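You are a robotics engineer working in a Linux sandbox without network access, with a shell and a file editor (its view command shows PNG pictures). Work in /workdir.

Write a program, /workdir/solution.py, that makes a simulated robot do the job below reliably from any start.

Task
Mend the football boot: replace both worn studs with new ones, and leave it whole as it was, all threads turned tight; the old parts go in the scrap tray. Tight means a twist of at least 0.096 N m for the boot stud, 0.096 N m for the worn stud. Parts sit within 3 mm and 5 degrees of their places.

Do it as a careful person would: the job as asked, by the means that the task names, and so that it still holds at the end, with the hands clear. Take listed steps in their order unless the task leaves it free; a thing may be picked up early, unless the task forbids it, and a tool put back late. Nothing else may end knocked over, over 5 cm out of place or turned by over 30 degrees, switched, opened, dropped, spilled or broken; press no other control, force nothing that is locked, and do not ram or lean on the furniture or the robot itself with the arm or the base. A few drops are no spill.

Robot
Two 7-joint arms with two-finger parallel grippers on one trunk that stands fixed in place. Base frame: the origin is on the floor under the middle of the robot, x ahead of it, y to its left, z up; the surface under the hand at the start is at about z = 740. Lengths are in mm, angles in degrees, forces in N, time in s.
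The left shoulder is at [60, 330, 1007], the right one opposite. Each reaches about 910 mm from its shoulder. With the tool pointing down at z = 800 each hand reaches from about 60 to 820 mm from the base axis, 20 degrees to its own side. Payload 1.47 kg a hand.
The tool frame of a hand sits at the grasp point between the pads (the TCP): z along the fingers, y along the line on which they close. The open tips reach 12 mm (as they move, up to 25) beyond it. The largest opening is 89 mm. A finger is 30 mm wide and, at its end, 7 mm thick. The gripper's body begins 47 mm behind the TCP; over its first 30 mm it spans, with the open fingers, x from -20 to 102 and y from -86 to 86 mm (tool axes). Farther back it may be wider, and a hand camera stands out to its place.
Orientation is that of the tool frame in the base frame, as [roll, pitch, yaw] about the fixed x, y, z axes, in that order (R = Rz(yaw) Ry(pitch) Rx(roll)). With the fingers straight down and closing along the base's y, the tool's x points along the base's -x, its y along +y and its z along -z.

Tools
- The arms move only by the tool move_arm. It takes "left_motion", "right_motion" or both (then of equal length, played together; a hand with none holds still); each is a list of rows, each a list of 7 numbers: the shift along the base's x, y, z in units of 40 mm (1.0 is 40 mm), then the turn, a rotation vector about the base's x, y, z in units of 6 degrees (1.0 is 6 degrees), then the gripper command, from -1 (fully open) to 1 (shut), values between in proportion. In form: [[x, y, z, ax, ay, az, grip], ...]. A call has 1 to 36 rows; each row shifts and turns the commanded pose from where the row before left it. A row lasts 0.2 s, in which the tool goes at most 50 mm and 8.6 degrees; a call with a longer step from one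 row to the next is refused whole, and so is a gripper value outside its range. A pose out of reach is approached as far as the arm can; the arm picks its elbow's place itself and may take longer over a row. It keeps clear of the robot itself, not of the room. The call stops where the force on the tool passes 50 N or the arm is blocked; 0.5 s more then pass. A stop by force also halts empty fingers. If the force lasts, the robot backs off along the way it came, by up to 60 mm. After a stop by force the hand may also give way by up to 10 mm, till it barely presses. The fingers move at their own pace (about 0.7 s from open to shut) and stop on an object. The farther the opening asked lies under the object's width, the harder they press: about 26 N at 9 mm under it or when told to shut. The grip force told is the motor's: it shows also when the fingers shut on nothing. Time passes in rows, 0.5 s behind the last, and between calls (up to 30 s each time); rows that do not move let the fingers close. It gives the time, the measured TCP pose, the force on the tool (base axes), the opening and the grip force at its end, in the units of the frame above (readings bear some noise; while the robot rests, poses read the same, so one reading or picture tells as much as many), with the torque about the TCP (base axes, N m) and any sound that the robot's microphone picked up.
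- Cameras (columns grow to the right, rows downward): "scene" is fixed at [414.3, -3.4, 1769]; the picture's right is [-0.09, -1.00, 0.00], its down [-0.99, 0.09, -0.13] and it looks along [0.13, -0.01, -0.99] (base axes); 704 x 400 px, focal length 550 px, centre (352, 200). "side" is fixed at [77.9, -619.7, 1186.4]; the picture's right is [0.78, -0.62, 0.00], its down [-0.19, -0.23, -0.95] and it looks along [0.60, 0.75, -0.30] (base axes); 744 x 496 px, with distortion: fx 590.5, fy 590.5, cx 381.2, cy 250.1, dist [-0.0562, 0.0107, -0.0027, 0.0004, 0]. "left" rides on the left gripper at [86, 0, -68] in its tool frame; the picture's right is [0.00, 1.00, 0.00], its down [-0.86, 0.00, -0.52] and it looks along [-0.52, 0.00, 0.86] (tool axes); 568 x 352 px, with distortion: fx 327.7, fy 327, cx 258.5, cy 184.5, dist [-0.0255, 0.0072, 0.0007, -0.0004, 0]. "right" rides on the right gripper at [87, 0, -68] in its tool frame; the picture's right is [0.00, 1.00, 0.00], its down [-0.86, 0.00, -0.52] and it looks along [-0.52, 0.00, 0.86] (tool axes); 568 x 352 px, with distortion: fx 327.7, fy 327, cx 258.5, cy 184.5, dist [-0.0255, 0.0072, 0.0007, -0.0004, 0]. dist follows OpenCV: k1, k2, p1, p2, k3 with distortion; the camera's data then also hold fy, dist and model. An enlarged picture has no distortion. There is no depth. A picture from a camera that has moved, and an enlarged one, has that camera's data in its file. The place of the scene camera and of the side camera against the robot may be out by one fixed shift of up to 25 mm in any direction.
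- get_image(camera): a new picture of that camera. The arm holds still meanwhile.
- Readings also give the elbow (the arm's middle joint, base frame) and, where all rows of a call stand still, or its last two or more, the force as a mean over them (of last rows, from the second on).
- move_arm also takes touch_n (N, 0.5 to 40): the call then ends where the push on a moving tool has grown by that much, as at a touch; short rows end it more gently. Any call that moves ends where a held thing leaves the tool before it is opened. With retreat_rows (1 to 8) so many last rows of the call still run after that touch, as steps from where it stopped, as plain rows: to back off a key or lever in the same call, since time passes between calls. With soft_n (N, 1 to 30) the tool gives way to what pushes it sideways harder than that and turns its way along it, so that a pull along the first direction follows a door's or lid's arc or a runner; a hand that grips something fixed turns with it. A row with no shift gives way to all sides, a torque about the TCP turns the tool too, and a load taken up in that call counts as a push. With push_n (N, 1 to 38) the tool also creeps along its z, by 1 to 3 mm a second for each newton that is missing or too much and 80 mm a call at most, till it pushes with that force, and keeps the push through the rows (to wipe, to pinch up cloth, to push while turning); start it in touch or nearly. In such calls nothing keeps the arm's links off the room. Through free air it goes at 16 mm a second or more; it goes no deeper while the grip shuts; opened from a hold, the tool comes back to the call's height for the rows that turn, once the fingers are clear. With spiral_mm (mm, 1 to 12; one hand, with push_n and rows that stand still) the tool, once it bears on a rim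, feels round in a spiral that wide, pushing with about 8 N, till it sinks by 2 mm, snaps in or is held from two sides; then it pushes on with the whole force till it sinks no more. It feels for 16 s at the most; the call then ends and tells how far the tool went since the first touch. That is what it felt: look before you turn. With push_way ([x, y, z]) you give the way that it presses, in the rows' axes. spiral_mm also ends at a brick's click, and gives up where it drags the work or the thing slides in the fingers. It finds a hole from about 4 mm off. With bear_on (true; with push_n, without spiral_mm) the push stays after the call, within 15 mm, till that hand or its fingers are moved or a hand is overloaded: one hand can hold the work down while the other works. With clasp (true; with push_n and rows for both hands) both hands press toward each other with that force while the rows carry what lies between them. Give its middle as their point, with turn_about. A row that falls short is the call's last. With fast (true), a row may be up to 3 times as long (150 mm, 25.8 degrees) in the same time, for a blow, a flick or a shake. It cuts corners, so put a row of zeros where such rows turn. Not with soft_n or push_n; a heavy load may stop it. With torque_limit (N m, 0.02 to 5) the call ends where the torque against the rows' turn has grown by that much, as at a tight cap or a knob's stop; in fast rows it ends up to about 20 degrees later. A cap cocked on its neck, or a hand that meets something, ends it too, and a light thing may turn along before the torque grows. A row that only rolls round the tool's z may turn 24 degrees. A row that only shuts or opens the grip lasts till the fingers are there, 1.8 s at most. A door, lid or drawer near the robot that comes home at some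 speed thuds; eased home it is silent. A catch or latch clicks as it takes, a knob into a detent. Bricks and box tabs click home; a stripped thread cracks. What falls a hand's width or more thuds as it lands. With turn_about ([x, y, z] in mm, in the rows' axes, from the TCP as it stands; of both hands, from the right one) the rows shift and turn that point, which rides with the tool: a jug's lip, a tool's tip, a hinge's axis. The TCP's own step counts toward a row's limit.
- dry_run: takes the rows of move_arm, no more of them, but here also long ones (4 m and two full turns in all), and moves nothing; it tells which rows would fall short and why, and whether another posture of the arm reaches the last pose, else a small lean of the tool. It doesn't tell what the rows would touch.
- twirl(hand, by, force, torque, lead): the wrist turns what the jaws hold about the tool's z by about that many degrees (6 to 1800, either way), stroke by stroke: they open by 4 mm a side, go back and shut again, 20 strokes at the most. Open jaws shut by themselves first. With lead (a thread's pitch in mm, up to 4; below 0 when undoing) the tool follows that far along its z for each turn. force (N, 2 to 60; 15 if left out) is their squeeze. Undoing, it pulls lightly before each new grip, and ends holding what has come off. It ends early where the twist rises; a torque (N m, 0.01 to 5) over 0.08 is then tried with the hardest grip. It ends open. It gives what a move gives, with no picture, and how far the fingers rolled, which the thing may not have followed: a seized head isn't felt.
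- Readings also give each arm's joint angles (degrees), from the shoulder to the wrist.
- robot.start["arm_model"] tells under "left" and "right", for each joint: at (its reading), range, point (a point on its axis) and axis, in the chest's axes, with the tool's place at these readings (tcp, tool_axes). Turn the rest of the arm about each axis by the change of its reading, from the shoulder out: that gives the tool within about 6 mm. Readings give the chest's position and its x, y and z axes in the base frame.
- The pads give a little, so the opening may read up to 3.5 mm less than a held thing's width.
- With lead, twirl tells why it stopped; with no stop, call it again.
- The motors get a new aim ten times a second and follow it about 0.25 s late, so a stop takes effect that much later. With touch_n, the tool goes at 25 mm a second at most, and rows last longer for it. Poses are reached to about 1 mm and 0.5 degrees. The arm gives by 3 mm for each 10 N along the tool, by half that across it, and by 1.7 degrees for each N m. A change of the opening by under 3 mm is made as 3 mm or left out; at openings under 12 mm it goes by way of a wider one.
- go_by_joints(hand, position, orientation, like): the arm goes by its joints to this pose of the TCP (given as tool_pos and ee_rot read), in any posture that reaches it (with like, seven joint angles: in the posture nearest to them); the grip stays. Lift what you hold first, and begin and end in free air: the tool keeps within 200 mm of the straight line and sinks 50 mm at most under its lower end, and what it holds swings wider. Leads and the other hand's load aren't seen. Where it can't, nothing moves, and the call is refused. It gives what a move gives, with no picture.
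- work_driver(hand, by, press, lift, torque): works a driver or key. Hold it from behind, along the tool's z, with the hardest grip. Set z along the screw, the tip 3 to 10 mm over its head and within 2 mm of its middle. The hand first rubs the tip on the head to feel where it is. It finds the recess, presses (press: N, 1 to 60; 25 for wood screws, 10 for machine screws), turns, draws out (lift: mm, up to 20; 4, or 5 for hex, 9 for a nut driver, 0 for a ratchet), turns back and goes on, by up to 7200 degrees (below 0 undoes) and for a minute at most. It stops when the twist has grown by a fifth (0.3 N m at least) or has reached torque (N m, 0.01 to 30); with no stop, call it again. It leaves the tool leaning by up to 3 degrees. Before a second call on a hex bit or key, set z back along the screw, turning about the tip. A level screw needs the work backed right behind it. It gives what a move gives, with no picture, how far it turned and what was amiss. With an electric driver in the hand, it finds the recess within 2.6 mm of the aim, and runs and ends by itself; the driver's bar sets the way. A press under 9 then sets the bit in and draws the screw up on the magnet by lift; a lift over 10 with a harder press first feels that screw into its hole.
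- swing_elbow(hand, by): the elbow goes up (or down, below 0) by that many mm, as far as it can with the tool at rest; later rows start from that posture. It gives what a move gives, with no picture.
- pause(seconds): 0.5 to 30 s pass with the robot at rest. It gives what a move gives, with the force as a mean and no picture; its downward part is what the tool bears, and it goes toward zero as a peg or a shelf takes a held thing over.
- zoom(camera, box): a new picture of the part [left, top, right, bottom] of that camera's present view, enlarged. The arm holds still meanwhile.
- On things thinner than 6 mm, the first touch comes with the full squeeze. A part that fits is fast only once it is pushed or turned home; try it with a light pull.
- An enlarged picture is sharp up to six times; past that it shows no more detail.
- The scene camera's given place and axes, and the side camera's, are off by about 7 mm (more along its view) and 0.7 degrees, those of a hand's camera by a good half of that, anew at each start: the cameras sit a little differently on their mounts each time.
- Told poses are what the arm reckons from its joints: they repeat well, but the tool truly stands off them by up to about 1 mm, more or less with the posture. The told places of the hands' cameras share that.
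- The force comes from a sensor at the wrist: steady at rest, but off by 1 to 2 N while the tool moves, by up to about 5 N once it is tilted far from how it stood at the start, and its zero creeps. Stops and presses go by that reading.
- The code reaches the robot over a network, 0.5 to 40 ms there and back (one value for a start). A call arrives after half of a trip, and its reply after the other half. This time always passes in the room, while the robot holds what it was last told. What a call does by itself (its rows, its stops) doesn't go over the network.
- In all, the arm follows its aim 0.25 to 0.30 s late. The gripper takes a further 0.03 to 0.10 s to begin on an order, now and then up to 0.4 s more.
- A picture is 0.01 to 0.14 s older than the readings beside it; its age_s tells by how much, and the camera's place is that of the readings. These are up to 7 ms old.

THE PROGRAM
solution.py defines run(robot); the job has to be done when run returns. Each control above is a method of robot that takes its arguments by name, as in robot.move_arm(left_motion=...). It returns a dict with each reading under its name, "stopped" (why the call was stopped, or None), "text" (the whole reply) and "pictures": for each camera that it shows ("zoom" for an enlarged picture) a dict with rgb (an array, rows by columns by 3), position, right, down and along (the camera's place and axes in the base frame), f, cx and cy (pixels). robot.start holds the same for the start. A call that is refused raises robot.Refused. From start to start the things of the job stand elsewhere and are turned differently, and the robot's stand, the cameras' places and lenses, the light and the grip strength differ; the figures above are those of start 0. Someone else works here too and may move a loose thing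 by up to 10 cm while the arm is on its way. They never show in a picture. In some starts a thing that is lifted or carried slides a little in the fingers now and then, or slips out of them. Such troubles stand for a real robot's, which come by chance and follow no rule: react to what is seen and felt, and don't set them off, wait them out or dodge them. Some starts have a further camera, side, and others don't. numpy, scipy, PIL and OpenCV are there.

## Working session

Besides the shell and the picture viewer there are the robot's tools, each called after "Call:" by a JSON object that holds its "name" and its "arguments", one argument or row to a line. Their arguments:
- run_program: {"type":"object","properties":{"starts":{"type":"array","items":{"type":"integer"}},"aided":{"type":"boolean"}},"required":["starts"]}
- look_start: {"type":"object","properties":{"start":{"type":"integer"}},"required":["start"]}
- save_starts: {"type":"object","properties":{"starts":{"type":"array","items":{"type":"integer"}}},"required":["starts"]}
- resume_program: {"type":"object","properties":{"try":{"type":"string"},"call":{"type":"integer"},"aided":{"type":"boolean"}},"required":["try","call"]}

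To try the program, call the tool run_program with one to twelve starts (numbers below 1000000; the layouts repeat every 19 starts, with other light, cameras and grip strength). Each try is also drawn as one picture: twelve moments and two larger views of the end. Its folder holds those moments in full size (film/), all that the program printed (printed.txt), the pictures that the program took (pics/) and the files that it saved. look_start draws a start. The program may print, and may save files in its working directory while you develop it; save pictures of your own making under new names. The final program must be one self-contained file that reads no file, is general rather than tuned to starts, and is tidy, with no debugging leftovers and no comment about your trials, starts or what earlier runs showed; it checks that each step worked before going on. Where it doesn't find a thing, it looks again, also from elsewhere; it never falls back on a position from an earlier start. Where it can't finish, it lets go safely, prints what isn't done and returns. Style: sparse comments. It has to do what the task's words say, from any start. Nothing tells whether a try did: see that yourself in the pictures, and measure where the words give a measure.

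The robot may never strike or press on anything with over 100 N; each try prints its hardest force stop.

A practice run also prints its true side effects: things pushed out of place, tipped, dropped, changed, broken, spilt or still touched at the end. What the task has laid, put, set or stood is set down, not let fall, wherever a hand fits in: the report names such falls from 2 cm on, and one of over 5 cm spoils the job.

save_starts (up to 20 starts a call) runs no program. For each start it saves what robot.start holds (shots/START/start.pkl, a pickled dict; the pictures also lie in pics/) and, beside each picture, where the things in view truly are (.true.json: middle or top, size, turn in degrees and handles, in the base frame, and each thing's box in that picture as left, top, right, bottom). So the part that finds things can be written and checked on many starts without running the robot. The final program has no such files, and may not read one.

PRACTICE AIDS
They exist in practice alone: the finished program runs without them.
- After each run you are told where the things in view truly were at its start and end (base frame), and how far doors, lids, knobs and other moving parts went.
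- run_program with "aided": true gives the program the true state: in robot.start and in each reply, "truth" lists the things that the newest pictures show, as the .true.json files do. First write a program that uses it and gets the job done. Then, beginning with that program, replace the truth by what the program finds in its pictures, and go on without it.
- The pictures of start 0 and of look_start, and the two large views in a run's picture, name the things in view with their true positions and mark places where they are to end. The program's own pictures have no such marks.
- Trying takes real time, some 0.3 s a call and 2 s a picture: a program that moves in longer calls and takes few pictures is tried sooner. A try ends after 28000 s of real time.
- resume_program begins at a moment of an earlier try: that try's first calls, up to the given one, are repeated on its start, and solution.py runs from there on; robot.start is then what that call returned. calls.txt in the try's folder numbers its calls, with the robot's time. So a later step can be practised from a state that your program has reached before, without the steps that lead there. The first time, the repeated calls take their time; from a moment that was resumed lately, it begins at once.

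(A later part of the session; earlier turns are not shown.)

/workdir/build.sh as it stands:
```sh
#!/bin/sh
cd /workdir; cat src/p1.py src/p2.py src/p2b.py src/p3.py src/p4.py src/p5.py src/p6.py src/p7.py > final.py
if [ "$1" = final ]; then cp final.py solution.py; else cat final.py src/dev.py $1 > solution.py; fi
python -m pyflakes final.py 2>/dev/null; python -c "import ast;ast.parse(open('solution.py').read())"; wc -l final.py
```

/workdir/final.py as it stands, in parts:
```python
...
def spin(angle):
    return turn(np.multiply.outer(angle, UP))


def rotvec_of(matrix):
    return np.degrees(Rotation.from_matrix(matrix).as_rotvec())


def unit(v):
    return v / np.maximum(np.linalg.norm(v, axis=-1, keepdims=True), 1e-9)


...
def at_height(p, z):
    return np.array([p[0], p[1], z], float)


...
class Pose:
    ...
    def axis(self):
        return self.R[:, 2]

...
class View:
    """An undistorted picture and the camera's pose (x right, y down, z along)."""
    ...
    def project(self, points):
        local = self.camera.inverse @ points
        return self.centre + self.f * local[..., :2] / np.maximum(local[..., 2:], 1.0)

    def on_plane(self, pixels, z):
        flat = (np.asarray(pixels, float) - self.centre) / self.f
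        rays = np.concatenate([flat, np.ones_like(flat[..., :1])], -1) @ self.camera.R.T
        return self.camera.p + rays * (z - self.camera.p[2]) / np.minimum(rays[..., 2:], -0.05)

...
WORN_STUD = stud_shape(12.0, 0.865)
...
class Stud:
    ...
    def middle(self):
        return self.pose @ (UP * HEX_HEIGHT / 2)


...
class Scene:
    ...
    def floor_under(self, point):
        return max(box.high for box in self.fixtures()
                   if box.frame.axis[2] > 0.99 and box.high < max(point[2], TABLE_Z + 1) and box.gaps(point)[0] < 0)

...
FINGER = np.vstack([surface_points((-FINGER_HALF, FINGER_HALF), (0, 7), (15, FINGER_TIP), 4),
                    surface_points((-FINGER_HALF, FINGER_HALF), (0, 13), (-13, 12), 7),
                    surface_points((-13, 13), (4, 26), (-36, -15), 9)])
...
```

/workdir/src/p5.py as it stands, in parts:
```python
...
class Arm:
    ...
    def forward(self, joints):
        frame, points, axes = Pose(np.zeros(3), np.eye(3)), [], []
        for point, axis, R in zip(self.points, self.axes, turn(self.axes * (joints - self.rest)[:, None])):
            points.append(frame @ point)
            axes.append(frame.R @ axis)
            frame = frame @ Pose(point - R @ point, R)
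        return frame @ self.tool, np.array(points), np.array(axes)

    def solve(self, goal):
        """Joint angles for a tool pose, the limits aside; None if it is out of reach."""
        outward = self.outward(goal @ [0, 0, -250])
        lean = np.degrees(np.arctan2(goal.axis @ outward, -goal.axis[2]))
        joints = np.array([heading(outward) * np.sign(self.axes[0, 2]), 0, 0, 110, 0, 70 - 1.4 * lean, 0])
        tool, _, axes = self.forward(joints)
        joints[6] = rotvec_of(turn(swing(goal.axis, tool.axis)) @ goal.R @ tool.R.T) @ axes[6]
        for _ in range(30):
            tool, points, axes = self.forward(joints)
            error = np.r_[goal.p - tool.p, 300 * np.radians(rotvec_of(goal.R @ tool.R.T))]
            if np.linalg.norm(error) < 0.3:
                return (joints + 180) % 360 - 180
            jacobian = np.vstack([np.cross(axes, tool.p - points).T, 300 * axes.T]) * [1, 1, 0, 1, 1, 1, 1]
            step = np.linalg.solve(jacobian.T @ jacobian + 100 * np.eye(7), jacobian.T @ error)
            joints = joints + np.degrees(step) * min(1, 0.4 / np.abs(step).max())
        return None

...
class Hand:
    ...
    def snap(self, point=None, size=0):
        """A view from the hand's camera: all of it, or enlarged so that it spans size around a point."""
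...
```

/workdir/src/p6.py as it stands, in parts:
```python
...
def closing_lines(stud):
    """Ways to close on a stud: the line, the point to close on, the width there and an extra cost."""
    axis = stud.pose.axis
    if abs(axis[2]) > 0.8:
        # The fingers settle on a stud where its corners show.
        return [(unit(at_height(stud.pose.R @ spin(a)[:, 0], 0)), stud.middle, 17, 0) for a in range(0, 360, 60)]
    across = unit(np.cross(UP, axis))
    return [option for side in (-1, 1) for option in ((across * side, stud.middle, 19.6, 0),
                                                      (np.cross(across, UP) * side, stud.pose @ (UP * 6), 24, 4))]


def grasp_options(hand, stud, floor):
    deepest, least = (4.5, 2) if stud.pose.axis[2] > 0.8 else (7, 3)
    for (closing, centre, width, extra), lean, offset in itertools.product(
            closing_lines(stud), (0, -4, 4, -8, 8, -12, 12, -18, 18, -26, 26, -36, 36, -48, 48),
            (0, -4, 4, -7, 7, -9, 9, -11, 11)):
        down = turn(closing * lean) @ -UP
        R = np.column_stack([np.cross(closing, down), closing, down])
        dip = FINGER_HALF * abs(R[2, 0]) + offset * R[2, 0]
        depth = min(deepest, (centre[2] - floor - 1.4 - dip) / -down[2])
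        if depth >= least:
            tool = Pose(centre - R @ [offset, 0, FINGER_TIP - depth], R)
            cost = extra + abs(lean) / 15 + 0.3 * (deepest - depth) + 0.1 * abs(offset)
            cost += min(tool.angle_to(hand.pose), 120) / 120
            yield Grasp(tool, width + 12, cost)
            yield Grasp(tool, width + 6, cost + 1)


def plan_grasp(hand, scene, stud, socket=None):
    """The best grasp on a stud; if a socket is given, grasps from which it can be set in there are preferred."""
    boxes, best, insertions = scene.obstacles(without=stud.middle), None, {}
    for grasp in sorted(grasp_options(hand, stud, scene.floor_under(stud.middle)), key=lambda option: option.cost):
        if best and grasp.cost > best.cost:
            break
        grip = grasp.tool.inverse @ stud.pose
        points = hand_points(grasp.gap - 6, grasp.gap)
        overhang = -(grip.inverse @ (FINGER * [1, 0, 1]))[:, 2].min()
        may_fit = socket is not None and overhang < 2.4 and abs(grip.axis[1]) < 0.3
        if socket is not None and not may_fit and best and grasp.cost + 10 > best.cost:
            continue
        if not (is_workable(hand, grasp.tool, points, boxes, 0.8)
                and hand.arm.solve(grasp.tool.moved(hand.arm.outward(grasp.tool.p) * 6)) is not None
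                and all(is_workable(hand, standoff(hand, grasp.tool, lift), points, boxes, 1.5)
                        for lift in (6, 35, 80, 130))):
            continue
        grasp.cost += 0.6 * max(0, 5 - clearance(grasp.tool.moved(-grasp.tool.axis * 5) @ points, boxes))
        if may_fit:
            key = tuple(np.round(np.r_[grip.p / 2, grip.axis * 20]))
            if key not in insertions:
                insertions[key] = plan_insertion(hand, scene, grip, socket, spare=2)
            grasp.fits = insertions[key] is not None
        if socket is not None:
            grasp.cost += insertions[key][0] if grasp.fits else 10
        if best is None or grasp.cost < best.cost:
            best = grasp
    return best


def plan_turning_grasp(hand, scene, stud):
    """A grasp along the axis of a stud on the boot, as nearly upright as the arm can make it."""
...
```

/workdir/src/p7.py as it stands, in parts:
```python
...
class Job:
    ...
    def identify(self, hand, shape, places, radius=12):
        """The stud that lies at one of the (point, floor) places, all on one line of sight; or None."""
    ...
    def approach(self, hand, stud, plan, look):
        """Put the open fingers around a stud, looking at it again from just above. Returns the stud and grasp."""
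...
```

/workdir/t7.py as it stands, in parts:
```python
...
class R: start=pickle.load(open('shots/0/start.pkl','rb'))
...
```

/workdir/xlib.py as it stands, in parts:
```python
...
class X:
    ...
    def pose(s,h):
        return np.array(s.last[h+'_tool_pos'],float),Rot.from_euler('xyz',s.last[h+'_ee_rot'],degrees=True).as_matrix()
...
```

```bash
cd /workdir && cat src/p7.py src/dev.py
```

```text
# ---------------------------------------------------------------- the job

# Places to look from, for the left hand (x, y, z, heading of the view); the right hand's are mirrored.
LOOKOUTS = [(450, 170, 1100, 0), (620, 270, 1000, -90), (580, 170, 1050, 180), (560, 230, 1050, 60),
            (640, 120, 1050, -60)]
PARKED = (470, 290, 1090, 20)
TIGHT = 0.2
GOOD_MATCH = 0.45


class Job:
    def __init__(self, robot):
        self.hands = self.left, self.right = Hand(robot, "left"), Hand(robot, "right")
        self.scene = Scene()
        self.sockets, self.tight, self.scrapped = [], set(), []

    def visit(self, hand, x, y, z, yaw):
        hand.travel(looking_down(x, y * hand.sign, z, yaw * hand.sign), self.scene)

    def make_way_for(self, hand):
        self.visit(self.left if hand is self.right else self.right, *PARKED)

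    def nearest_first(self, point):
        return sorted(self.hands, key=lambda hand: distance(hand.arm.points[0], point))

    # ------------------------------------------------------------ looking

    def calibrate(self, hand):
        """Find how the camera really sits on the hand, from its fingers seen against the bare table."""
        for x, y, yaw in ((385, 180, -90), (400, 100, -90), (450, 200, 180)):
            hand.open_to(FULL_GAP)
            self.visit(hand, x, y, TABLE_Z + 90, yaw)
            view = hand.snap(hand.pose @ [0, 0, 12], 85)
            view.camera = hand.mount
            mount, contrast = fit_mount(view)
            if contrast > 0.45:
                hand.mount = mount
                return hand.open_to(30)
        raise Setback(f"the {hand.side} camera does not see its fingers")

    def survey(self):
        """Locate the boot, the tray, the block and the card."""
        views, scene = [], self.scene
        for lookout in LOOKOUTS:
            for hand in self.hands:
                self.visit(hand, *lookout)
                view = hand.snap()
                if not np.any(hand.wood):
                    hand.wood = view.wood = np.median(log_colour(view.rgb[:120]).reshape(-1, 3), 0)
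                views.append(view)
                if len(views) > 2:
                    self.visit(hand, *PARKED)
            boot = find_outline(views, green, SOLE_OUTLINE, SOLE_Z, range(0, 360, 6), 1.0)
            tray = find_tray(views)
            if boot and tray:
                break
        else:
            raise Setback("the boot or the scrap tray is not to be seen")
        scene.boot, scene.tray, scene.loose = boot, tray, []
        scene.card = find_outline(views, paper, rectangle(CARD_HALF), TABLE_Z, range(-30, 31, 6), 0.3)
        scene.block = find_outline(views, orange, rectangle(BLOCK_HALF + 3), TABLE_Z + 9, range(0, 180, 6), 0.3)
        if scene.block:
            view = self.nearest_first(scene.block.p)[0].snap(at_height(scene.block.p, BLOCK_Z), 160)
            scene.block = refine([view], BLOCK, scene.block, (3, 3, 0.1), (0.05, 0.05, 1.5), grain=0.6)[0]

    def find_worn_sockets(self):
        for lookout in LOOKOUTS:
            self.visit(self.left, *lookout)
            view = self.left.snap(at_height(self.scene.boot.p, SOLE_Z), 220)
            shares = [share_of(view, brown, self.scene.socket(k) + UP * 8, 5) for k in range(len(SOCKETS))]
            order = np.argsort(shares)
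            if shares[order[-2]] > max(0.3, 2 * shares[order[-3]]):
                self.sockets = sorted(order[-2:], key=lambda k: -self.scene.socket(k)[0])
                return
        raise Setback("two worn studs are not to be seen")

    def look_at_socket(self, hand, k):
        """The stud that stands in a socket, or None."""
        socket = self.scene.socket(k)
        view = hand.snap(socket + UP * 8, 60)
        shape = WORN_STUD if share_of(view, brown, socket + UP * 9, 9) > 0.3 else NEW_STUD
        pose, match = search(view, shape, socket + UP * 8, upright_stances(SEAT_Z, SEAT_Z + 2.4, SEAT_Z + SHANK), 12)
        return Stud(shape, pose) if match > GOOD_MATCH else None

    def inspect_sockets(self):
        for k in range(len(SOCKETS)):
            seated = Stud(NEW_STUD, Pose(self.scene.socket(k), np.eye(3)))
            pending = k in self.sockets and k not in self.tight
            hand = self.nearest_first(self.scene.socket(k))[0]
            self.scene.fitted[k] = self.look_at_socket(hand, k) if pending else seated

    def identify(self, hand, shape, places, radius=12):
        """The stud that lies at one of the (point, floor) places, all on one line of sight; or None."""
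        view = hand.snap(places[0][0], 60)
        fits = [search(view, shape, point, resting_stances(shape, floor), radius) for point, floor in places]
        pose, match = max(fits, key=lambda fit: fit[1])
        stud = Stud(shape, pose)
        is_brown = share_of(view, brown, stud.middle) > 0.5 and share_of(view, silver, stud.middle, 9) < 0.05
        return stud if match > GOOD_MATCH and is_brown == (shape is WORN_STUD) else None

    def find_loose(self, shape, wanted):
        """Loose studs of a kind, looked for from one place after another until enough are seen."""
        hands = self.hands if shape is WORN_STUD else self.hands[::-1]
        for (turn_no, lookout), hand in itertools.product(enumerate(LOOKOUTS), hands):
            if turn_no:
                self.make_way_for(hand)
            self.visit(hand, *lookout)
            view, tried = hand.snap(), 0
            for pixel in find_specks(view, brown if shape is WORN_STUD else silver, TABLE_Z + 9):
                places = [(point, floor) for point, floor in self.scene.resting_places(view, pixel)
                          if distance(point[:2], self.scene.boot.p[:2]) < 480 and not self.is_scrapped(point)]
                if places and tried < 6:
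                    tried += 1
                    stud = self.identify(hand, shape, places)
                    if stud and all(distance(stud.middle, other.middle) > 12 for other in self.scene.loose):
                        self.scene.loose.append(stud)
                found = [stud for stud in self.scene.loose if stud.shape is shape]
                if len(found) >= wanted:
                    return found
            if turn_no and found:
                return found
        raise Setback(f"a {'worn' if shape is WORN_STUD else 'new'} stud is not to be found")

    def is_scrapped(self, point):
        return self.scene.in_tray(point) and any(distance((self.scene.tray @ spot)[:2], point[:2]) < 20
                                                 for spot in self.scrapped)

    # ------------------------------------------------------------ handling

    def approach(self, hand, stud, plan, look):
        """Put the open fingers around a stud, looking at it again from just above. Returns the stud and grasp."""
        self.make_way_for(hand)
        seen = False
        for _ in range(5):
            grasp = plan(stud)
            if grasp is None:
                raise Setback("there is no room to grasp the stud")
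            above = standoff(hand, grasp.tool)
            hand.open_to(grasp.gap)
            if seen and distance(above.p, hand.pose.p) < 12 and above.angle_to(hand.pose) < 12:
                hand.go(standoff(hand, grasp.tool, 22), 40)
                stopped = hand.move(grasp.tool, 20, touch_n=6)
                if stopped and distance(hand.pose.p, grasp.tool.p) > 2.5:
                    hand.move(above, 60)
                    raise Setback("the fingers met something on the way down")
                return stud, grasp
            hand.travel(above, self.scene)
            again = look(stud)
            if again is None:
                raise Setback("the stud is no longer where it was")
            stud.pose, seen = again.pose, True
        raise Setback("the stud looks different from every side")

    def close_on(self, hand, stud):
        hand.shut()
        if not 13 < hand.gap < 26:
            raise Setback(f"the fingers closed to {hand.gap:.0f} mm, not on a stud")
        grip = hand.pose.inverse @ stud.pose
        hand.held = Stud(stud.shape, grip.moved([0, -(grip @ (UP * HEX_HEIGHT / 2))[1], 0]))
        self.scene.loose = [other for other in self.scene.loose if other is not stud]
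        self.scene.fitted = {k: None if other is stud else other for k, other in self.scene.fitted.items()}

    def lift(self, hand):
        if hand.move(hand.pose.moved(UP * 10), 15, touch_n=14):
            raise Setback("the stud does not come up")
        hand.go(standoff(hand, hand.pose, 25), 60)
        hand.look_at_grip()

    def pick_loose(self, hand, stud, socket=None):
        def look(stud):
            view = View(hand.lens, hand.pose @ hand.mount)
            floors = {self.scene.floor_under(stud.middle + [x, y, 20]) for x in (-12, 12) for y in (-12, 12)}
            floors.add(self.scene.floor_under(stud.middle))
            again = self.identify(hand, stud.shape, [(view.on_plane(view.project(stud.middle), floor + 9), floor)
                                                     for floor in floors], 20)
            return again

        stud, grasp = self.approach(hand, stud, lambda stud: plan_grasp(hand, self.scene, stud, socket), look)
        self.close_on(hand, stud)
        self.lift(hand)

    def set_down(self, hand, tool):
        hand.travel(standoff(hand, tool, 30), self.scene)
        hand.look_at_grip()
        hand.go(tool.moved(UP * 10), 40, touch_n=6)
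        if not hand.move(tool.moved(UP * -8), 10, touch_n=4):
            raise Setback("the stud found nothing to rest on")
        stud = Stud(hand.held.shape, hand.pose @ hand.held.pose)
        self.release(hand)
        return stud

    def release(self, hand):
        hand.open_to(hand.gap + 13)
        hand.go(hand.arm.within_reach(hand.pose.moved(UP * 30)), 50)

    def put_on_table(self, hand):
        """Lay the held stud on bare table where both hands can get at it."""
        spots = [np.array([x, y * hand.sign, TABLE_Z]) for x in (450, 410, 490) for y in (60, 0, 120, -60, 180)]
        obstacles = self.scene.obstacles()[1:]
        tool = plan_set_down(hand, self.scene, [s for s in spots if clearance(s + UP * 10, obstacles) > 60], TABLE_Z)
        if tool is None:
            raise Setback("there is no free place on the table")
        self.set_down(hand, tool)

    def tray_pose(self, hand):
        spots = [np.array([x, 0, TRAY_FLOOR_Z]) for x in (-22, 22, 0)]
        free = [self.scene.tray @ s for s in spots if all(distance(s[:2], taken[:2]) > 25 for taken in self.scrapped)]
        return plan_set_down(hand, self.scene, free, TRAY_FLOOR_Z)

    def scrap(self, hand):
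        """Set the held stud down in the tray, or else where the other hand can take it over."""
        for _ in range(4):
            tool = self.tray_pose(hand)
            if tool is None:
                return self.put_on_table(hand)
            hand.travel(standoff(hand, tool, 110), self.scene)
            tray = find_tray([hand.snap()])
            if tray and distance(tray.p, self.scene.tray.p) < 10:
                stud = self.set_down(hand, tool)
                self.scrapped.append(self.scene.tray.inverse @ stud.middle)
                return None
            if tray is None:
                self.visit(hand, *LOOKOUTS[0])
                tray = find_tray([hand.snap()])
            self.scene.tray = tray or self.scene.tray
        raise Setback("the tray is not where it was")

    def find_mouth(self, hand, k):
        socket = self.scene.socket(k)
        pose, match = search(hand.snap(socket, 70), SOCKET, socket, [(np.eye(3), SEAT_Z)], 20, (0.1, 0.1, 0.1))
        if match < GOOD_MATCH:
            raise Setback("the empty socket is not where it was")
        return pose.p

    def insert(self, hand, k):
        """Stand the held stud in the mouth of a socket and let go of it."""
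        socket, seen = self.scene.socket(k), False
        for _ in range(6):
            plan = plan_insertion(hand, self.scene, hand.held.pose, socket)
            if plan is None:
                return self.put_on_table(hand)
            tool = plan[1]
            lookout = socket_lookout(hand, tool)
            if seen and distance(lookout.p, hand.pose.p) < 35 and lookout.angle_to(hand.pose) < 16:
                hand.go(tool.moved(UP * 12), 50)
                hand.move(tool.moved(UP * -4), 8, touch_n=3)
                felt = hand.play(np.zeros(6), 2, push_n=4, spiral_mm=4, push_way=[0, 0, -1])
                if "held from two sides" in felt:
                    return self.release(hand)
                hand.go(hand.pose.moved(UP * 12), 30)
            hand.travel(lookout, self.scene)
            hand.look_at_grip()
            socket, seen = self.find_mouth(hand, k), True
        raise Setback("the stud does not find its socket")

    def reach_for_turning(self, k):
        stud = self.scene.fitted[k]
        plans = [(plan_turning_grasp(hand, self.scene, stud), hand) for hand in self.hands]
        plans = [(max(int(grasp.cost), 2), hand) for grasp, hand in plans if grasp]
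        if not plans:
            raise Setback("neither hand reaches the stud from above")
        hand = min(plans, key=lambda plan: plan[0])[1]
        self.approach(hand, stud, lambda stud: plan_turning_grasp(hand, self.scene, stud),
                      lambda _: self.look_at_socket(hand, k))
        return hand, stud

    def twirl(self, hand, direction, **options):
        """Turn until the twirl reports an end, but no farther than the thread is long."""
        start = hand.pose.p[2]
        for _ in range(6):
            stopped = hand.call("twirl", hand=hand.side, by=direction * 1080, lead=direction * PITCH, **options)
            if stopped or abs(hand.pose.p[2] - start) > SHANK + 1:
                break
        hand.grip = 1 - 2 * hand.gap / FULL_GAP
        return stopped

    def unscrew(self, k):
        hand, stud = self.reach_for_turning(k)
        grip = hand.pose.inverse @ stud.pose
        stopped = self.twirl(hand, -1)
        if "come off" not in stopped:
            raise Setback(f"the stud did not come off: {stopped}")
        stud.pose = hand.pose @ grip
        self.close_on(hand, stud)
        self.lift(hand)
        return hand

    def tighten(self, k):
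        hand, _ = self.reach_for_turning(k)
        stopped = self.twirl(hand, 1, torque=TIGHT)
        hand.open_to(32)
        hand.go(standoff(hand, hand.pose), 60)
        if "torque asked for" not in stopped:
            raise Setback(f"the stud did not come tight: {stopped}")
        stud = self.scene.fitted[k] = self.look_at_socket(hand, k)
        if stud is None:
            raise Setback("the tightened stud is not to be seen")
        if stud.pose.p[2] > SEAT_Z + 2.5:
            return self.insert(self.unscrew(k), k)
        self.tight.add(k)

    def move_over(self, source, target):
        """Take a stud that stands loose in one socket to another."""
        stud, socket = self.scene.fitted[source], self.scene.socket(target)
        plans = [(plan_grasp(hand, self.scene, stud, socket), hand) for hand in self.hands]
        plans = [(grasp.cost, hand) for grasp, hand in plans if grasp and grasp.fits]
        if not plans:
            raise Setback("neither hand reaches both sockets")
        hand = min(plans, key=lambda plan: plan[0])[1]
        self.approach(hand, stud, lambda stud: plan_grasp(hand, self.scene, stud, socket),
                      lambda _: self.look_at_socket(hand, source))
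        self.close_on(hand, stud)
        self.lift(hand)
        self.insert(hand, target)

    def fetch_new(self, empty):
        options = []
        for stud, (rank, k) in itertools.product(self.find_loose(NEW_STUD, len(empty)), enumerate(empty)):
            for hand in self.hands:
                grasp = plan_grasp(hand, self.scene, stud, self.scene.socket(k))
                if grasp:
                    options.append((grasp.cost + 3 * rank, hand, stud, k))
        if not options:
            raise Setback("neither hand can grasp a new stud")
        _, hand, stud, k = min(options, key=lambda option: option[0])
        self.pick_loose(hand, stud, self.scene.socket(k))
        self.insert(hand, k)

    def fetch_worn(self):
        stud = self.find_loose(WORN_STUD, 1)[0]
        if self.scene.in_tray(stud.middle):
            return self.scrapped.append(self.scene.tray.inverse @ stud.middle)
        for hand in self.nearest_first(self.scene.tray.p):
            if plan_grasp(hand, self.scene, stud):
                self.pick_loose(hand, stud)
                return self.scrap(hand)
        raise Setback("neither hand can grasp the worn stud")

    # ------------------------------------------------------------ the order of work

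    def next_step(self):
        """Do the next thing that the scene calls for."""
        fitted = self.scene.fitted
        worn = [k for k in self.sockets if fitted[k] and fitted[k].shape is WORN_STUD]
        empty = [k for k in self.sockets if not fitted[k]]
        slack = [k for k in self.sockets if fitted[k] and k not in self.tight]
        if len(worn) + len(self.scrapped) < len(self.sockets):
            self.fetch_worn()
        elif worn:
            self.scrap(self.unscrew(worn[-1]))
        elif slack and self.sockets[0] in empty:
            self.move_over(slack[0], self.sockets[0])
        elif slack:
            self.tighten(slack[0])
        else:
            self.fetch_new(empty)

    def let_go(self):
        """Empty both hands without dropping anything."""
        for hand in self.hands:
            if hand.held and clearance(hand.pose @ hand.held.middle, self.scene.fixtures()) > 16:
                self.put_on_table(hand)
            elif hand.grip > 0.45:
                hand.open_to(max(hand.gap, 17) + 12)

    def left_to_do(self):
        return 2 - len(self.scrapped), 2 - len(self.tight)

    def work(self):
        self.survey()
        for hand in self.hands:
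            self.calibrate(hand)
        self.survey()
        self.find_worn_sockets()
        setbacks = 0
        while any(self.left_to_do()) and setbacks < 12:
            try:
                self.let_go()
                self.survey()
                self.inspect_sockets()
                self.next_step()
            except Setback as setback:
                print(f"Setback: {setback}")
                setbacks += 1


def find_tray(views):
    return find_outline(views, scarlet, rectangle(TRAY_HALF + [6, 3]), TABLE_Z + 17, range(0, 180, 6), 1.0)


def run(robot):
    job = Job(robot)
    try:
        job.work()
        job.let_go()
        for hand in job.hands:
            job.visit(hand, *PARKED)
    except Setback as setback:
        print(f"Stopped: {setback}")
    to_scrap, to_fit = job.left_to_do()
    print(f"Not done: {to_scrap} worn studs to scrap, {to_fit} new studs to fit." if to_scrap or to_fit else
          "Both studs are replaced and tight; the worn ones lie in the tray.")


# ======== DEV LOGGING (not in final) ========
import pickle as _pk, time as _time, functools as _ft
_LOG=open('log.txt','w',buffering=1); _N=[0]; _CALLS=[0]; _T=[0.0]; _JOB=[None]
def _log(*a): print('[%d t%.0f]'%(_CALLS[0],_T[0]),*a,file=_LOG)
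def _fp(P): return 'None' if P is None else '(%.1f %.1f %.1f|tilt %.1f hd %.0f x %.0f)'%(*P.p,angle_between(P.axis,UP),heading(P.axis),heading(P.R[:,0]))
class _Proxy:
    def __init__(s,r): s._r=r; s.start=r.start; s.Refused=r.Refused
    def __getattr__(s,n):
        f=getattr(s._r,n)
        def g(**k):
            _CALLS[0]+=1
            try: r=f(**k)
            except s.Refused as e: _log('REFUSED',n,k,e); raise
            if 't' in r:
                _T[0]=r['t']; h=k.get('hand') or ('left' if 'left_motion' in k else 'right')
                hand=[x for x in _JOB[0].hands if x.side==h][0]
                extra=[l for l in r['text'].split('\n') if not l.startswith(('t:','left_','right_','chest ','left joints','right joints','stopped','stops so'))]
                o={a:b for a,b in k.items() if a not in('hand','left_motion','right_motion','position','orientation','like','push_way')}
                dq=np.round(np.array(r[h+'_joint angles'])-k['like']).astype(int).tolist() if 'like' in k else ''
                _log('   ',n[:5],h[0],r[h+'_tool_pos'],'e',np.round(r[h+'_tool_pos']-hand.aim.p,1).tolist(),'g',r[h+'_finger_gap'],'F',r[h+'_contact_force'],'q',np.round(r[h+'_joint angles']).astype(int).tolist(),dq,o or '',r['stopped'] or '',' / '.join(extra))
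            return r
        return g
def _trace(cls,names):
    for n in names:
        def mk(f,n=n):
            @_ft.wraps(f)
            def g(self,*a,**k):
                _log('>',n,*[x.side if isinstance(x,Hand) else _fp(x.pose) if isinstance(x,Stud) else x for x in a if isinstance(x,(Hand,Stud,int,np.integer))])
                try: return f(self,*a,**k)
                except Setback as e: _log('! SETBACK in',n,e); raise
            return g
        setattr(cls,n,mk(getattr(cls,n)))
_trace(Job,'calibrate find_loose pick_loose set_down put_on_table scrap insert unscrew tighten move_over fetch_new fetch_worn next_step'.split())
def _save(view,shape,pose,tag,match):
    im=view.rgb.copy(); pts,_=shape.visible(pose.inverse@view.camera.p)
    for u in view.project(pose@pts): cv2.circle(im,tuple((u*16).astype(int).tolist()),14,(255,0,255),-1,cv2.LINE_AA,4)
    _N[0]+=1; name='o%03d_%s'%(_N[0],tag); cv2.putText(im,'%.2f'%match,(5,340),0,.7,(255,255,0),2); cv2.imwrite(name+'.jpg',im[...,::-1]); return name
_search=search
def search(view,shape,near,stances,*a):
    pose,m=_search(view,shape,near,stances,*a); tag='new' if shape is NEW_STUD else 'worn' if shape is WORN_STUD else 'socket'
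    name=_save(view,shape,pose,tag,m); _log('  search',name,_fp(pose),'m %.2f'%m,'near',np.round(near,1).tolist())
    _pk.dump((cv2.imencode('.png',view.rgb)[1],view.camera.p,view.camera.R,view.f,view.centre,view.wood,near,stances,a,pose.p,pose.R),open(name+'.pkl','wb'))
    return pose,m
_snap=Hand.snap
def _snap2(self,*a): self._last=_snap(self,*a); return self._last
Hand.snap=_snap2
_lag=Hand.look_at_grip
def _lag2(self):
    before=self.held.pose; r=_lag(self); v=self._last
    m=refine([v],self.held.shape,self.held.pose,(.01,)*3,(.01,)*3)[1]; name=_save(v,self.held.shape,self.held.pose,'grip',m)
    _log('  grip',name,_fp(before),'->',_fp(self.held.pose),'m %.2f'%m)
    _pk.dump((cv2.imencode('.png',v.rgb)[1],v.camera.p,v.camera.R,v.f,v.centre,v.wood,before.p,before.R,self.gap,self.held.shape is WORN_STUD),open(name+'.pkl','wb')); return r
Hand.look_at_grip=_lag2
_fm=fit_mount
def fit_mount(view):
    m,q=_fm(view); _log('  mount',m.p.round(1),'q %.2f'%q); return m,q
_sv=Job.survey
def _sv2(self):
    _sv(self); s=self.scene; _log('= survey',*['%s %s'%(n,p and '%.0f %.0f %.0f'%(*p.p[:2],heading(p.R[:,0]))) for n,p in (('boot',s.boot),('tray',s.tray),('block',s.block),('card',s.card))])
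Job.survey=_sv2
_pg=plan_grasp
def plan_grasp(hand,scene,stud,socket=None):
    t=_time.time(); g=_pg(hand,scene,stud,socket)
    _log('  plan',hand.side,None if g is None else '%s gap %.0f cost %.1f fits %s grip %s'%(_fp(g.tool),g.gap,g.cost,g.fits,_fp(g.tool.inverse@stud.pose)),'%.1fs'%(_time.time()-t)); return g
_init=Job.__init__
def _init2(self,robot): _JOB[0]=self; _init(self,robot)
Job.__init__=_init2
_run=run
def run(robot):
    t=_time.time()
    try: _run(_Proxy(robot))
    finally: _log('real %.0f cpu %.0f'%(_time.time()-t,_time.process_time()))
```

```bash
cd /workdir && cat t7.py tv.py ld.py mont.py; ls runs | tail -30; ls; cat shots/0/pics/*scene*.true.json | head -120
```

```text
import pickle,json,glob,time,sys
exec(open('final.py').read())
from ld import load,SS
from tv import tview,calib
class R: start=pickle.load(open('shots/0/start.pkl','rb'))
H=[Hand(R,h) for h in('left','right')]
def fp(P): return '(%.0f %.0f %.0f tilt %.0f hd %.0f x %.0f)'%(*P.p,angle_between(P.axis,UP),heading(P.axis),heading(P.R[:,0]))
for s in SS:
    D=load(s); C=calib(D); T={t['name']:t for t in D['truth']}
    P=lambda t:Pose(at_height(t.get('centre',t.get('top')),0),spin(t['yaw']+90))
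    sc=Scene(P(T['football boot']),P(T['scrap tray']),P(T['stud block']))
    sc.fitted={k:None if k in(0,3) else Stud(NEW_STUD,Pose(sc.socket(k),np.eye(3))) for k in range(6)}
    for sh in [x for x in D['shots'] if x['name']=='loose'][::2]:
        v=tview(sh,C); v=View(sh['pic'],Pose(v.camera.p,v.camera.R)); c=np.array(sh['P'])
        ps,m=search(v,NEW_STUD,c,resting_stances(NEW_STUD,758 if c[2]>760 else 740),12); sc.loose.append(Stud(NEW_STUD,ps))
    for st in sc.loose:
        print(s,fp(st.pose))
        for k in (3,0):
            t=time.time(); g=plan_grasp(H[1],sc,st,sc.socket(k))
            print('     ',k,g and '%s gap %.0f cost %.1f fits %s grip %s'%(fp(g.tool),g.gap,g.cost,g.fits,fp(g.tool.inverse@st.pose)),'%.1fs'%(time.time()-t))
from ld import *
import time
exec(open('src/p1.py').read()); exec(open('src/p2.py').read())
def mkview(p,corr=None):
    cam=Pose(np.array(p['position'],float),Rotation.from_matrix(np.array([p['right'],p['down'],p['along']]).T).as_matrix())
    return View(p,cam if corr is None else cam@corr)
def draw(view,shape,pose,size=300,half=None,col=(255,0,255)):
    im=view.rgb.copy(); pts,runs=shape.visible(pose.inverse@view.camera.p)
    for u in view.project(pose@pts): cv2.circle(im,tuple((u*16).astype(int)),14,col,-1,cv2.LINE_AA,4)
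    c=view.project(pose@(UP*6)).astype(int); h=half or int(view.scale_at(pose.p)*19)
    im=cv2.copyMakeBorder(im,600,600,600,600,0); c=np.clip(c,-300,800)+600
    return cv2.resize(im[c[1]-h:c[1]+h,c[0]-h:c[0]+h],(size,size),interpolation=cv2.INTER_AREA)
exec(open('src/p2b.py').read())
def toolpose(sh): return Pose(*pose(sh['read'],sh['h']))
def calib(D):
    C={}
    for sh in D['shots']:
        if sh['name']=='fingers':
            v=mkview(sh['pic']); told=toolpose(sh).inverse@v.camera; v.camera=told
            m,q=fit_mount(v); C[sh['h']]=(told.inverse@m,q,v,m,told)
    return C
def tview(sh,C): return View(sh['pic'],toolpose(sh)@C[sh['h']][3])
exec(open('src/p3.py').read())
def wood(D,h): return np.median(log_colour([s for s in D['shots'] if s['name']=='fingers' and s['h']==h][0]['pic']['rgb'][:150]).reshape(-1,3),0)
def wview(D,sh,C): return View(sh['pic'],toolpose(sh)@C[sh['h']][3],wood(D,sh['h']))
import pickle,glob,numpy as np,cv2
from scipy.spatial.transform import Rotation as Rot
SS=[0,1,2,3,4,5,8,9,11,15,17,18]
def load(s): return pickle.load(open(f'/workdir/runs/010_start{s}/data.pkl','rb'))
def pose(read,h): return np.array(read[h+'_tool_pos'],float),Rot.from_euler('xyz',read[h+'_ee_rot'],degrees=True).as_matrix()
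def save(name,ims,cols,scale=1):
    h=max(i.shape[0] for i in ims); w=max(i.shape[1] for i in ims)
    rows=(len(ims)+cols-1)//cols
    o=np.zeros((rows*h,cols*w,3),np.uint8)
    for k,i in enumerate(ims):
        if i.ndim==2: i=np.dstack([i]*3)
        o[k//cols*h:k//cols*h+i.shape[0],k%cols*w:k%cols*w+i.shape[1]]=i
    if scale!=1: o=cv2.resize(o,None,fx=scale,fy=scale,interpolation=cv2.INTER_AREA)
    cv2.imwrite(f'/workdir/v/{name}.png',o[...,::-1])
def proj(p,P):
    d=np.asarray(P,float)-p['position']; z=d@np.array(p['along'])
    return np.stack([p['cx']+p['f']*(d@np.array(p['right']))/z,p['cy']+p['f']*(d@np.array(p['down']))/z],-1)
def ortho(p,z,x0,x1,y0,y1,res=1):
    X,Y=np.meshgrid(np.arange(x1,x0,-res),np.arange(y1,y0,-res),indexing='ij')
    uv=proj(p,np.stack([X,Y,np.full(X.shape,z)],-1)).astype('f4')
    return cv2.remap(p['rgb'],uv[...,0]-.5,uv[...,1]-.5,cv2.INTER_LINEAR)
import sys,glob
from PIL import Image,ImageDraw
def mont(files,cols=3,out='v/a.png',scale=1.0):
    ims=[Image.open(f).convert('RGB') for f in files]
    ims=[i.resize((int(i.width*scale),int(i.height*scale)),Image.LANCZOS) for i in ims]
    w=max(i.width for i in ims);h=max(i.height for i in ims)
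    M=Image.new('RGB',(w*min(cols,len(ims)),h*((len(ims)+cols-1)//cols)))
    for k,i in enumerate(ims):
        ImageDraw.Draw(i).text((4,2),'/'.join(files[k].split('/')[-2:]),fill=(255,0,255))
        M.paste(i,(k%cols*w,k//cols*h))
    M.save(out)
if __name__=='__main__':
    mont(sys.argv[3:],int(sys.argv[1]),scale=float(sys.argv[2]))
002_start0
003_start0
004_start0
005_start0
006_start0
007_start0
008_start0
008_start4
008_start5
009_start0
010_start0
010_start1
010_start11
010_start15
010_start17
010_start18
010_start2
010_start3
010_start4
010_start5
010_start8
010_start9
011_start18
build.sh
e1.py
e2.py
e3.py
e4.py
e5.py
e6.py
e7.py
e8.py
final.py
ld.py
mont.py
pics
pr.sh
runs
shots
solution.py
src
start0
summ.py
t1.py
t2.py
t3.py
t4.py
t5.py
t6.py
t7.py
tk.py
tv.py
v
xlib.py
{"time_s": 0.0, "things": [{"name": "boot stud", "centre": [647.0, -283.0, 749.0], "size": [20.0, 17.0, 23.0], "yaw": -146.0, "tilt": 106, "foot_top_z": [733.0, 764.0], "box": [477, 121, 490, 131]}, {"name": "boot stud", "centre": [629.0, 98.0, 899.0], "size": [20.0, 17.0, 23.0], "yaw": -90.0, "tilt": 0, "foot_top_z": [888.0, 911.0], "box": [265, 127, 277, 140]}, {"name": "boot stud", "centre": [577.0, -27.0, 899.0], "size": [20.0, 17.0, 23.0], "yaw": -90.0, "tilt": 0, "foot_top_z": [888.0, 911.0], "box": [346, 152, 358, 165]}, {"name": "boot stud", "centre": [638.0, -168.0, 748.0], "size": [20.0, 17.0, 23.0], "yaw": -4.0, "tilt": 90, "foot_top_z": [740.0, 757.0], "box": [417, 131, 429, 141]}, {"name": "boot stud", "centre": [584.0, -83.0, 899.0], "size": [20.0, 17.0, 23.0], "yaw": -90.0, "tilt": 0, "foot_top_z": [888.0, 911.0], "box": [381, 145, 392, 157]}, {"name": "boot stud", "centre": [640.0, -83.0, 899.0], "size": [20.0, 17.0, 23.0], "yaw": -90.0, "tilt": 0, "foot_top_z": [888.0, 911.0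], "box": [377, 111, 389, 124]}, {"name": "worn stud", "centre": [586.0, 98.0, 896.0], "size": [20.0, 17.0, 18.0], "yaw": -90.0, "tilt": 0, "foot_top_z": [888.0, 905.0], "box": [267, 153, 279, 166]}, {"name": "worn stud", "centre": [639.0, -27.0, 896.0], "size": [20.0, 17.0, 18.0], "yaw": -90.0, "tilt": 0, "foot_top_z": [888.0, 905.0], "box": [343, 114, 354, 127]}, {"name": "scrap tray", "top": [635.0, 245.0, 744.0], "size": [90.0, 110.0], "yaw": -120.0}, {"name": "football boot", "centre": [608.0, 1.0, 816.0], "size": [278.0, 120.0, 152.0], "yaw": -90.0, "tilt": 0, "foot_top_z": [740.0, 892.0], "box": [248, 109, 417, 197]}]}
```

View /workdir/start0/pics/000_side.png

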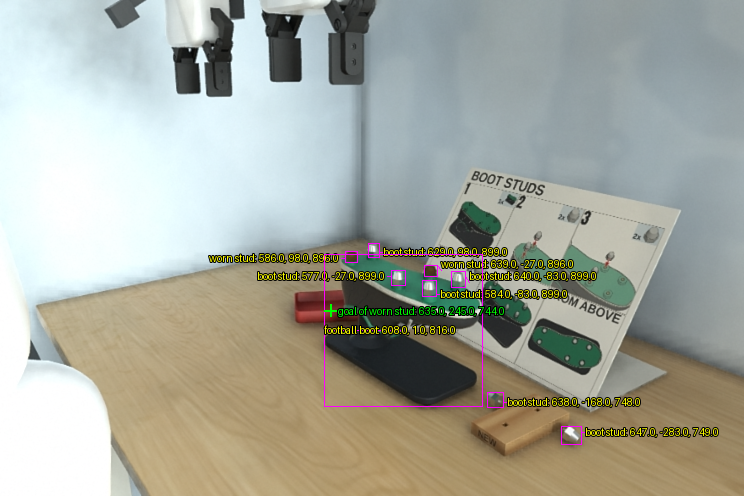

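```bash
cd /workdir && python - <<'E'
import re
p=open('src/p6.py').read()
p=p.replace('''        # The fingers settle on a stud where its corners show.
        return [(unit(at_height(stud.pose.R @ spin(a)[:, 0], 0)), stud.middle, 17, 0) for a in range(0, 360, 60)]
''','''        # The fingers settle best on a stud where its corners show.
        return [(unit(at_height(stud.pose.R @ spin(a)[:, 0], 0)), stud.middle, 19.6 if a % 60 else 17, 2 * bool(a % 60))
                for a in range(0, 360, 15)]
''')
p=p.replace('''    deepest, least = (4.5, 2) if stud.pose.axis[2] > 0.8 else (7, 3)
    for (closing, centre, width, extra), lean, offset in itertools.product(
            closing_lines(stud), (0, -4, 4, -8, 8, -12, 12, -18, 18, -26, 26, -36, 36, -48, 48),
            (0, -4, 4, -7, 7, -9, 9, -11, 11)):
''','''    deepest, least = (4.5, 2) if stud.pose.axis[2] > 0.8 else (7, 3)
    for (closing, centre, width, extra), lean, offset in itertools.product(
            closing_lines(stud), (0, -3, 3, -6, 6, -9, 9, -12, 12, -18, 18, -26, 26, -36, 36, -48, 48),
            (0, -4, 4, -7, 7, -9, 9, -10, 10, -11, 11)):
''')
p=p.replace("floor - 1.4 - dip","floor - 1.1 - dip")
p=p.replace('''        overhang = -(grip.inverse @ (FINGER * [1, 0, 1]))[:, 2].min()
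''','''        pad = grip.inverse @ (FINGER[FINGER[:, 2] > 10] * [1, 0, 1])
        overhang = -pad[:, 2].min()
''')
open('src/p6.py','w').write(p)
p=open('src/p5.py').read()
p=p.replace('''        for _ in range(30):
            tool, points, axes = self.forward(joints)
            error = np.r_[goal.p - tool.p, 300 * np.radians(rotvec_of(goal.R @ tool.R.T))]
            if np.linalg.norm(error) < 0.3:
                return (joints + 180) % 360 - 180
''','''        misses = [np.inf] * 4
        while len(misses) < 34:
            tool, points, axes = self.forward(joints)
            error = np.r_[goal.p - tool.p, 300 * np.radians(rotvec_of(goal.R @ tool.R.T))]
            misses.append(np.linalg.norm(error))
            if misses[-1] < 0.3:
                return (joints + 180) % 360 - 180
            if misses[-1] > 0.9 * misses[-4]:
                break
''')
open('src/p5.py','w').write(p)
E
./build.sh && time python t7.py
```

```text
1288 final.py
0 (648 -276 751 tilt 106 hd -83 x 98)
      3 (649 -284 768 tilt 180 hd 0 x 97) gap 32 cost 11.2 fits False grip (8 0 17 tilt 74 hd -180 x -1) 4.7s
      0 (650 -292 768 tilt 174 hd 97 x -83) gap 32 cost 4.6 fits True grip (-14 -0 18 tilt 80 hd 0 x 178) 4.9s
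0 (639 -173 749 tilt 90 hd 87 x 45)
      3 (639 -176 770 tilt 162 hd 87 x -93) gap 32 cost 13.1 fits False grip (4 0 21 tilt 72 hd 180 x -1) 1.2s
      0 (639 -176 770 tilt 162 hd 87 x -93) gap 32 cost 13.1 fits False grip (4 0 21 tilt 72 hd 180 x -1) 1.2s
1 (707 -250 750 tilt 106 hd 43 x -137)
      3 (715 -242 769 tilt 171 hd 43 x -137) gap 32 cost 12.0 fits False grip (14 0 16 tilt 65 hd 180 x 0) 3.4s
      0 (715 -242 769 tilt 171 hd 43 x -137) gap 32 cost 12.0 fits False grip (14 0 16 tilt 65 hd 180 x 0) 3.4s
1 (585 -291 749 tilt 90 hd 151 x -163)
      3 (573 -285 767 tilt 180 hd 0 x 151) gap 32 cost 11.2 fits False grip (-14 0 18 tilt 90 hd -0 x -46) 8.3s
      0 (573 -285 767 tilt 180 hd 0 x 151) gap 32 cost 2.4 fits True grip (-14 0 18 tilt 90 hd -0 x -46) 3.8s
2 (573 -235 758 tilt 1 hd -172 x 5)
      3 (573 -235 784 tilt 180 hd 0 x 155) gap 29 cost 1.1 fits True grip (-0 0 26 tilt 179 hd -32 x 150) 1.5s
      0 (573 -235 784 tilt 180 hd 0 x 155) gap 29 cost 1.0 fits True grip (-0 0 26 tilt 179 hd -32 x 150) 1.6s
2 (685 -189 751 tilt 106 hd -39 x 142)
      3 (695 -197 767 tilt 180 hd 0 x -39) gap 32 cost 11.9 fits False grip (-13 0 17 tilt 74 hd -0 x 180) 3.7s
      0 (698 -200 768 tilt 171 hd 141 x -39) gap 32 cost 5.0 fits True grip (-14 0 20 tilt 83 hd -0 x 179) 3.6s
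3 (628 -230 758 tilt 2 hd -161 x 0)
      3 (627 -229 785 tilt 177 hd -30 x 150) gap 29 cost 1.7 fits True grip (0 0 27 tilt 178 hd -151 x 150) 8.5s
      0 (633 -227 785 tilt 177 hd -150 x -150) gap 29 cost 2.6 fits True grip (4 -0 27 tilt 176 hd 4 x -150) 24.2s
3 (729 -196 745 tilt 1 hd 179 x 47)
      3 (735 -195 769 tilt 180 hd 0 x 17) gap 29 cost 2.2 fits True grip (-7 0 24 tilt 179 hd -162 x -30) 7.7s
      0 (736 -194 769 tilt 177 hd -163 x 17) gap 29 cost 2.7 fits True grip (-7 0 24 tilt 176 hd -175 x -30) 14.1s
4 (586 -300 745 tilt 1 hd -161 x 27)
      3 (589 -310 770 tilt 180 hd 0 x 102) gap 32 cost 4.3 fits True grip (11 0 24 tilt 179 hd -96 x 75) 13.4s
      0 (589 -310 770 tilt 180 hd 0 x 102) gap 32 cost 4.2 fits True grip (11 0 24 tilt 179 hd -96 x 75) 14.6s
4 (630 -201 751 tilt 106 hd 96 x -86)
      3 (629 -195 768 tilt 177 hd 96 x -84) gap 32 cost 11.4 fits False grip (8 0 17 tilt 71 hd 180 x 1) 0.8s
      0 (629 -195 768 tilt 177 hd 96 x -84) gap 32 cost 11.4 fits False grip (8 0 17 tilt 71 hd 180 x 1) 0.9s
5 (597 -192 751 tilt 106 hd -91 x 90)
      3 (597 -195 770 tilt 154 hd 89 x -91) gap 32 cost 13.5 fits False grip (6 0 19 tilt 100 hd -0 x 1) 2.0s
      0 (597 -211 769 tilt 168 hd 89 x -91) gap 32 cost 6.4 fits True grip (-15 0 22 tilt 86 hd -0 x 178) 1.8s
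5 (737 -299 750 tilt 106 hd 8 x -172)
      3 (741 -298 767 tilt 180 hd 0 x 8) gap 32 cost 11.3 fits False grip (-4 0 17 tilt 74 hd 0 x 180) 2.6s
      0 (751 -297 767 tilt 177 hd -172 x 8) gap 32 cost 6.6 fits True grip (-14 0 17 tilt 77 hd 0 x 180) 3.1s
8 (601 -144 745 tilt 1 hd -161 x 32)
      3 (601 -136 771 tilt 171 hd 92 x -88) gap 32 cost 5.6 fits True grip (12 -0 24 tilt 171 hd 176 x -120) 17.2s
      0 (601 -136 771 tilt 171 hd 92 x -88) gap 32 cost 5.6 fits True grip (12 -0 24 tilt 171 hd 176 x -120) 16.9s
8 (526 -166 751 tilt 106 hd -179 x 1)
      3 (522 -166 768 tilt 180 hd 0 x -179) gap 32 cost 10.0 fits False grip (-4 0 17 tilt 74 hd 0 x -179) 4.5s
      0 (511 -166 767 tilt 177 hd 1 x -179) gap 32 cost 3.4 fits True grip (-14 0 17 tilt 77 hd 0 x -179) 3.6s
9 (614 -280 751 tilt 105 hd -115 x 65)
      3 (609 -290 767 tilt 180 hd 0 x -115) gap 32 cost 11.2 fits False grip (-11 -0 17 tilt 75 hd 0 x 180) 4.7s
      0 (607 -294 768 tilt 174 hd 65 x -115) gap 32 cost 4.4 fits True grip (-14 0 19 tilt 81 hd 0 x 180) 4.8s
9 (486 -196 748 tilt 91 hd 35 x -95)
      3 (489 -193 766 tilt 180 hd 0 x -145) gap 32 cost 10.3 fits False grip (4 0 18 tilt 89 hd 180 x -50) 3.0s
      0 (494 -190 769 tilt 168 hd 35 x 35) gap 32 cost 6.2 fits True grip (-14 0 18 tilt 77 hd -0 x 177) 3.3s
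11 (728 -234 751 tilt 106 hd 105 x -72)
      3 (725 -224 768 tilt 174 hd 105 x -75) gap 32 cost 12.2 fits False grip (13 0 16 tilt 68 hd -180 x -2) 1.2s
      0 (725 -224 768 tilt 174 hd 105 x -75) gap 32 cost 12.2 fits False grip (13 0 16 tilt 68 hd -180 x -2) 1.2s
11 (686 -278 758 tilt 1 hd 149 x 50)
      3 (686 -278 784 tilt 180 hd 0 x -160) gap 29 cost 1.1 fits True grip (-0 -0 26 tilt 179 hd 50 x 150) 1.4s
      0 (686 -278 784 tilt 180 hd 0 x -160) gap 29 cost 1.1 fits True grip (-0 -0 26 tilt 179 hd 50 x 150) 1.5s
15 (538 -230 749 tilt 89 hd -58 x -76)
      3 (546 -242 767 tilt 180 hd 0 x 122) gap 32 cost 11.7 fits False grip (15 -0 18 tilt 91 hd -180 x -163) 7.8s
      0 (546 -242 767 tilt 177 hd 122 x -58) gap 32 cost 3.5 fits True grip (-14 0 19 tilt 94 hd 0 x 5) 5.7s
15 (675 -227 748 tilt 89 hd -57 x -66)
      3 (677 -231 767 tilt 180 hd 0 x 123) gap 32 cost 10.5 fits False grip (4 -0 18 tilt 91 hd 180 x -171) 7.7s
      0 (682 -238 767 tilt 180 hd 0 x -57) gap 32 cost 3.3 fits True grip (-13 0 18 tilt 91 hd -0 x 9) 4.6s
17 (576 -264 758 tilt 2 hd 176 x 14)
      3 (576 -264 784 tilt 180 hd 0 x 164) gap 29 cost 1.1 fits True grip (-0 0 26 tilt 178 hd -12 x 150) 1.7s
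      0 (576 -264 784 tilt 180 hd 0 x 164) gap 29 cost 1.1 fits True grip (-0 0 26 tilt 178 hd -12 x 150) 1.9s
17 (565 -186 748 tilt 90 hd -6 x 155)
      3 (570 -187 770 tilt 154 hd -6 x 174) gap 32 cost 13.3 fits False grip (15 0 17 tilt 64 hd -180 x 0) 1.7s
      0 (570 -187 770 tilt 154 hd -6 x 174) gap 32 cost 13.3 fits False grip (15 0 17 tilt 64 hd -180 x 0) 1.7s
18 (584 -367 751 tilt 106 hd -110 x 69)
      3 (581 -375 768 tilt 180 hd 0 x -110) gap 32 cost 11.0 fits False grip (-8 -0 17 tilt 74 hd -0 x -179) 4.9s
      0 (578 -383 768 tilt 171 hd 70 x -110) gap 32 cost 4.8 fits True grip (-14 -0 20 tilt 83 hd -0 x -178) 5.1s
18 (637 -286 750 tilt 105 hd 80 x -98)
      3 (637 -282 769 tilt 168 hd 80 x -100) gap 32 cost 12.1 fits False grip (8 0 17 tilt 63 hd 180 x -1) 0.9s
      0 (637 -282 769 tilt 168 hd 80 x -100) gap 32 cost 12.1 fits False grip (8 0 17 tilt 63 hd 180 x -1) 0.9s
real	4m18.184s
user	4m16.963s
sys	0m0.177s
```

```bash
cd /workdir && python - <<'E'
p=open('src/p7.py').read()
p=p.replace('''            view, tried = hand.snap(), 0
            for pixel in''','''            view, tried = hand.snap(), 0
            for pixel in''')
p=p.replace('''        hands = self.hands if shape is WORN_STUD else self.hands[::-1]
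''','''        hands, found = self.hands if shape is WORN_STUD else self.hands[::-1], []
''')
p=p.replace('''                        self.scene.loose.append(stud)
                found = [stud for stud in self.scene.loose if stud.shape is shape]
''','''                        self.scene.loose.append(stud)
                        found.append(stud)
''')
p=p.replace('''    def pick_loose(self, hand, stud, socket=None):
        def look(stud):
            view = View(hand.lens, hand.pose @ hand.mount)
            floors = {self.scene.floor_under(stud.middle + [x, y, 20]) for x in (-12, 12) for y in (-12, 12)}
            floors.add(self.scene.floor_under(stud.middle))
            again = self.identify(hand, stud.shape, [(view.on_plane(view.project(stud.middle), floor + 9), floor)
                                                     for floor in floors], 20)
            return again

        stud, grasp = self.approach(hand, stud, lambda stud: plan_grasp(hand, self.scene, stud, socket), look)
''','''    def look_again(self, hand, stud):
        floors = {self.scene.floor_under(stud.middle + [x, y, 20]) for x in (-12, 0, 12) for y in (-12, 0, 12)}
        sight = stud.middle - (hand.pose @ hand.mount).p
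        places = [(stud.middle + sight * (floor + 9 - stud.middle[2]) / sight[2], floor) for floor in floors]
        return self.identify(hand, stud.shape, places, 20)

    def pick_loose(self, hand, stud, socket=None):
        self.approach(hand, stud, lambda: plan_grasp(hand, self.scene, stud, socket), lambda: self.look_again(hand, stud))
''')
p=p.replace("grasp = plan(stud)","grasp = plan()").replace("again = look(stud)","again = look()").replace("                return stud, grasp\n","                return\n")
p=p.replace(" just above. Returns the stud and grasp."," just above.")
p=p.replace('''lambda stud: plan_turning_grasp(hand, self.scene, stud),
                      lambda _: self''','''lambda: plan_turning_grasp(hand, self.scene, stud),
                      lambda: self''')
p=p.replace('''lambda stud: plan_grasp(hand, self.scene, stud, socket),
                      lambda _: self''','''lambda: plan_grasp(hand, self.scene, stud, socket),
                      lambda: self''')
open('src/p7.py','w').write(p)
E
./build.sh; cat pr.sh
```

```text
1286 final.py
d=${1:-$(ls -d runs/* | tail -1)}
grep -v '     > stopped in' $d/printed.txt | sed 's/ q \[.*STOP/ STOP/' | cut -c1-${2:-170}
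```

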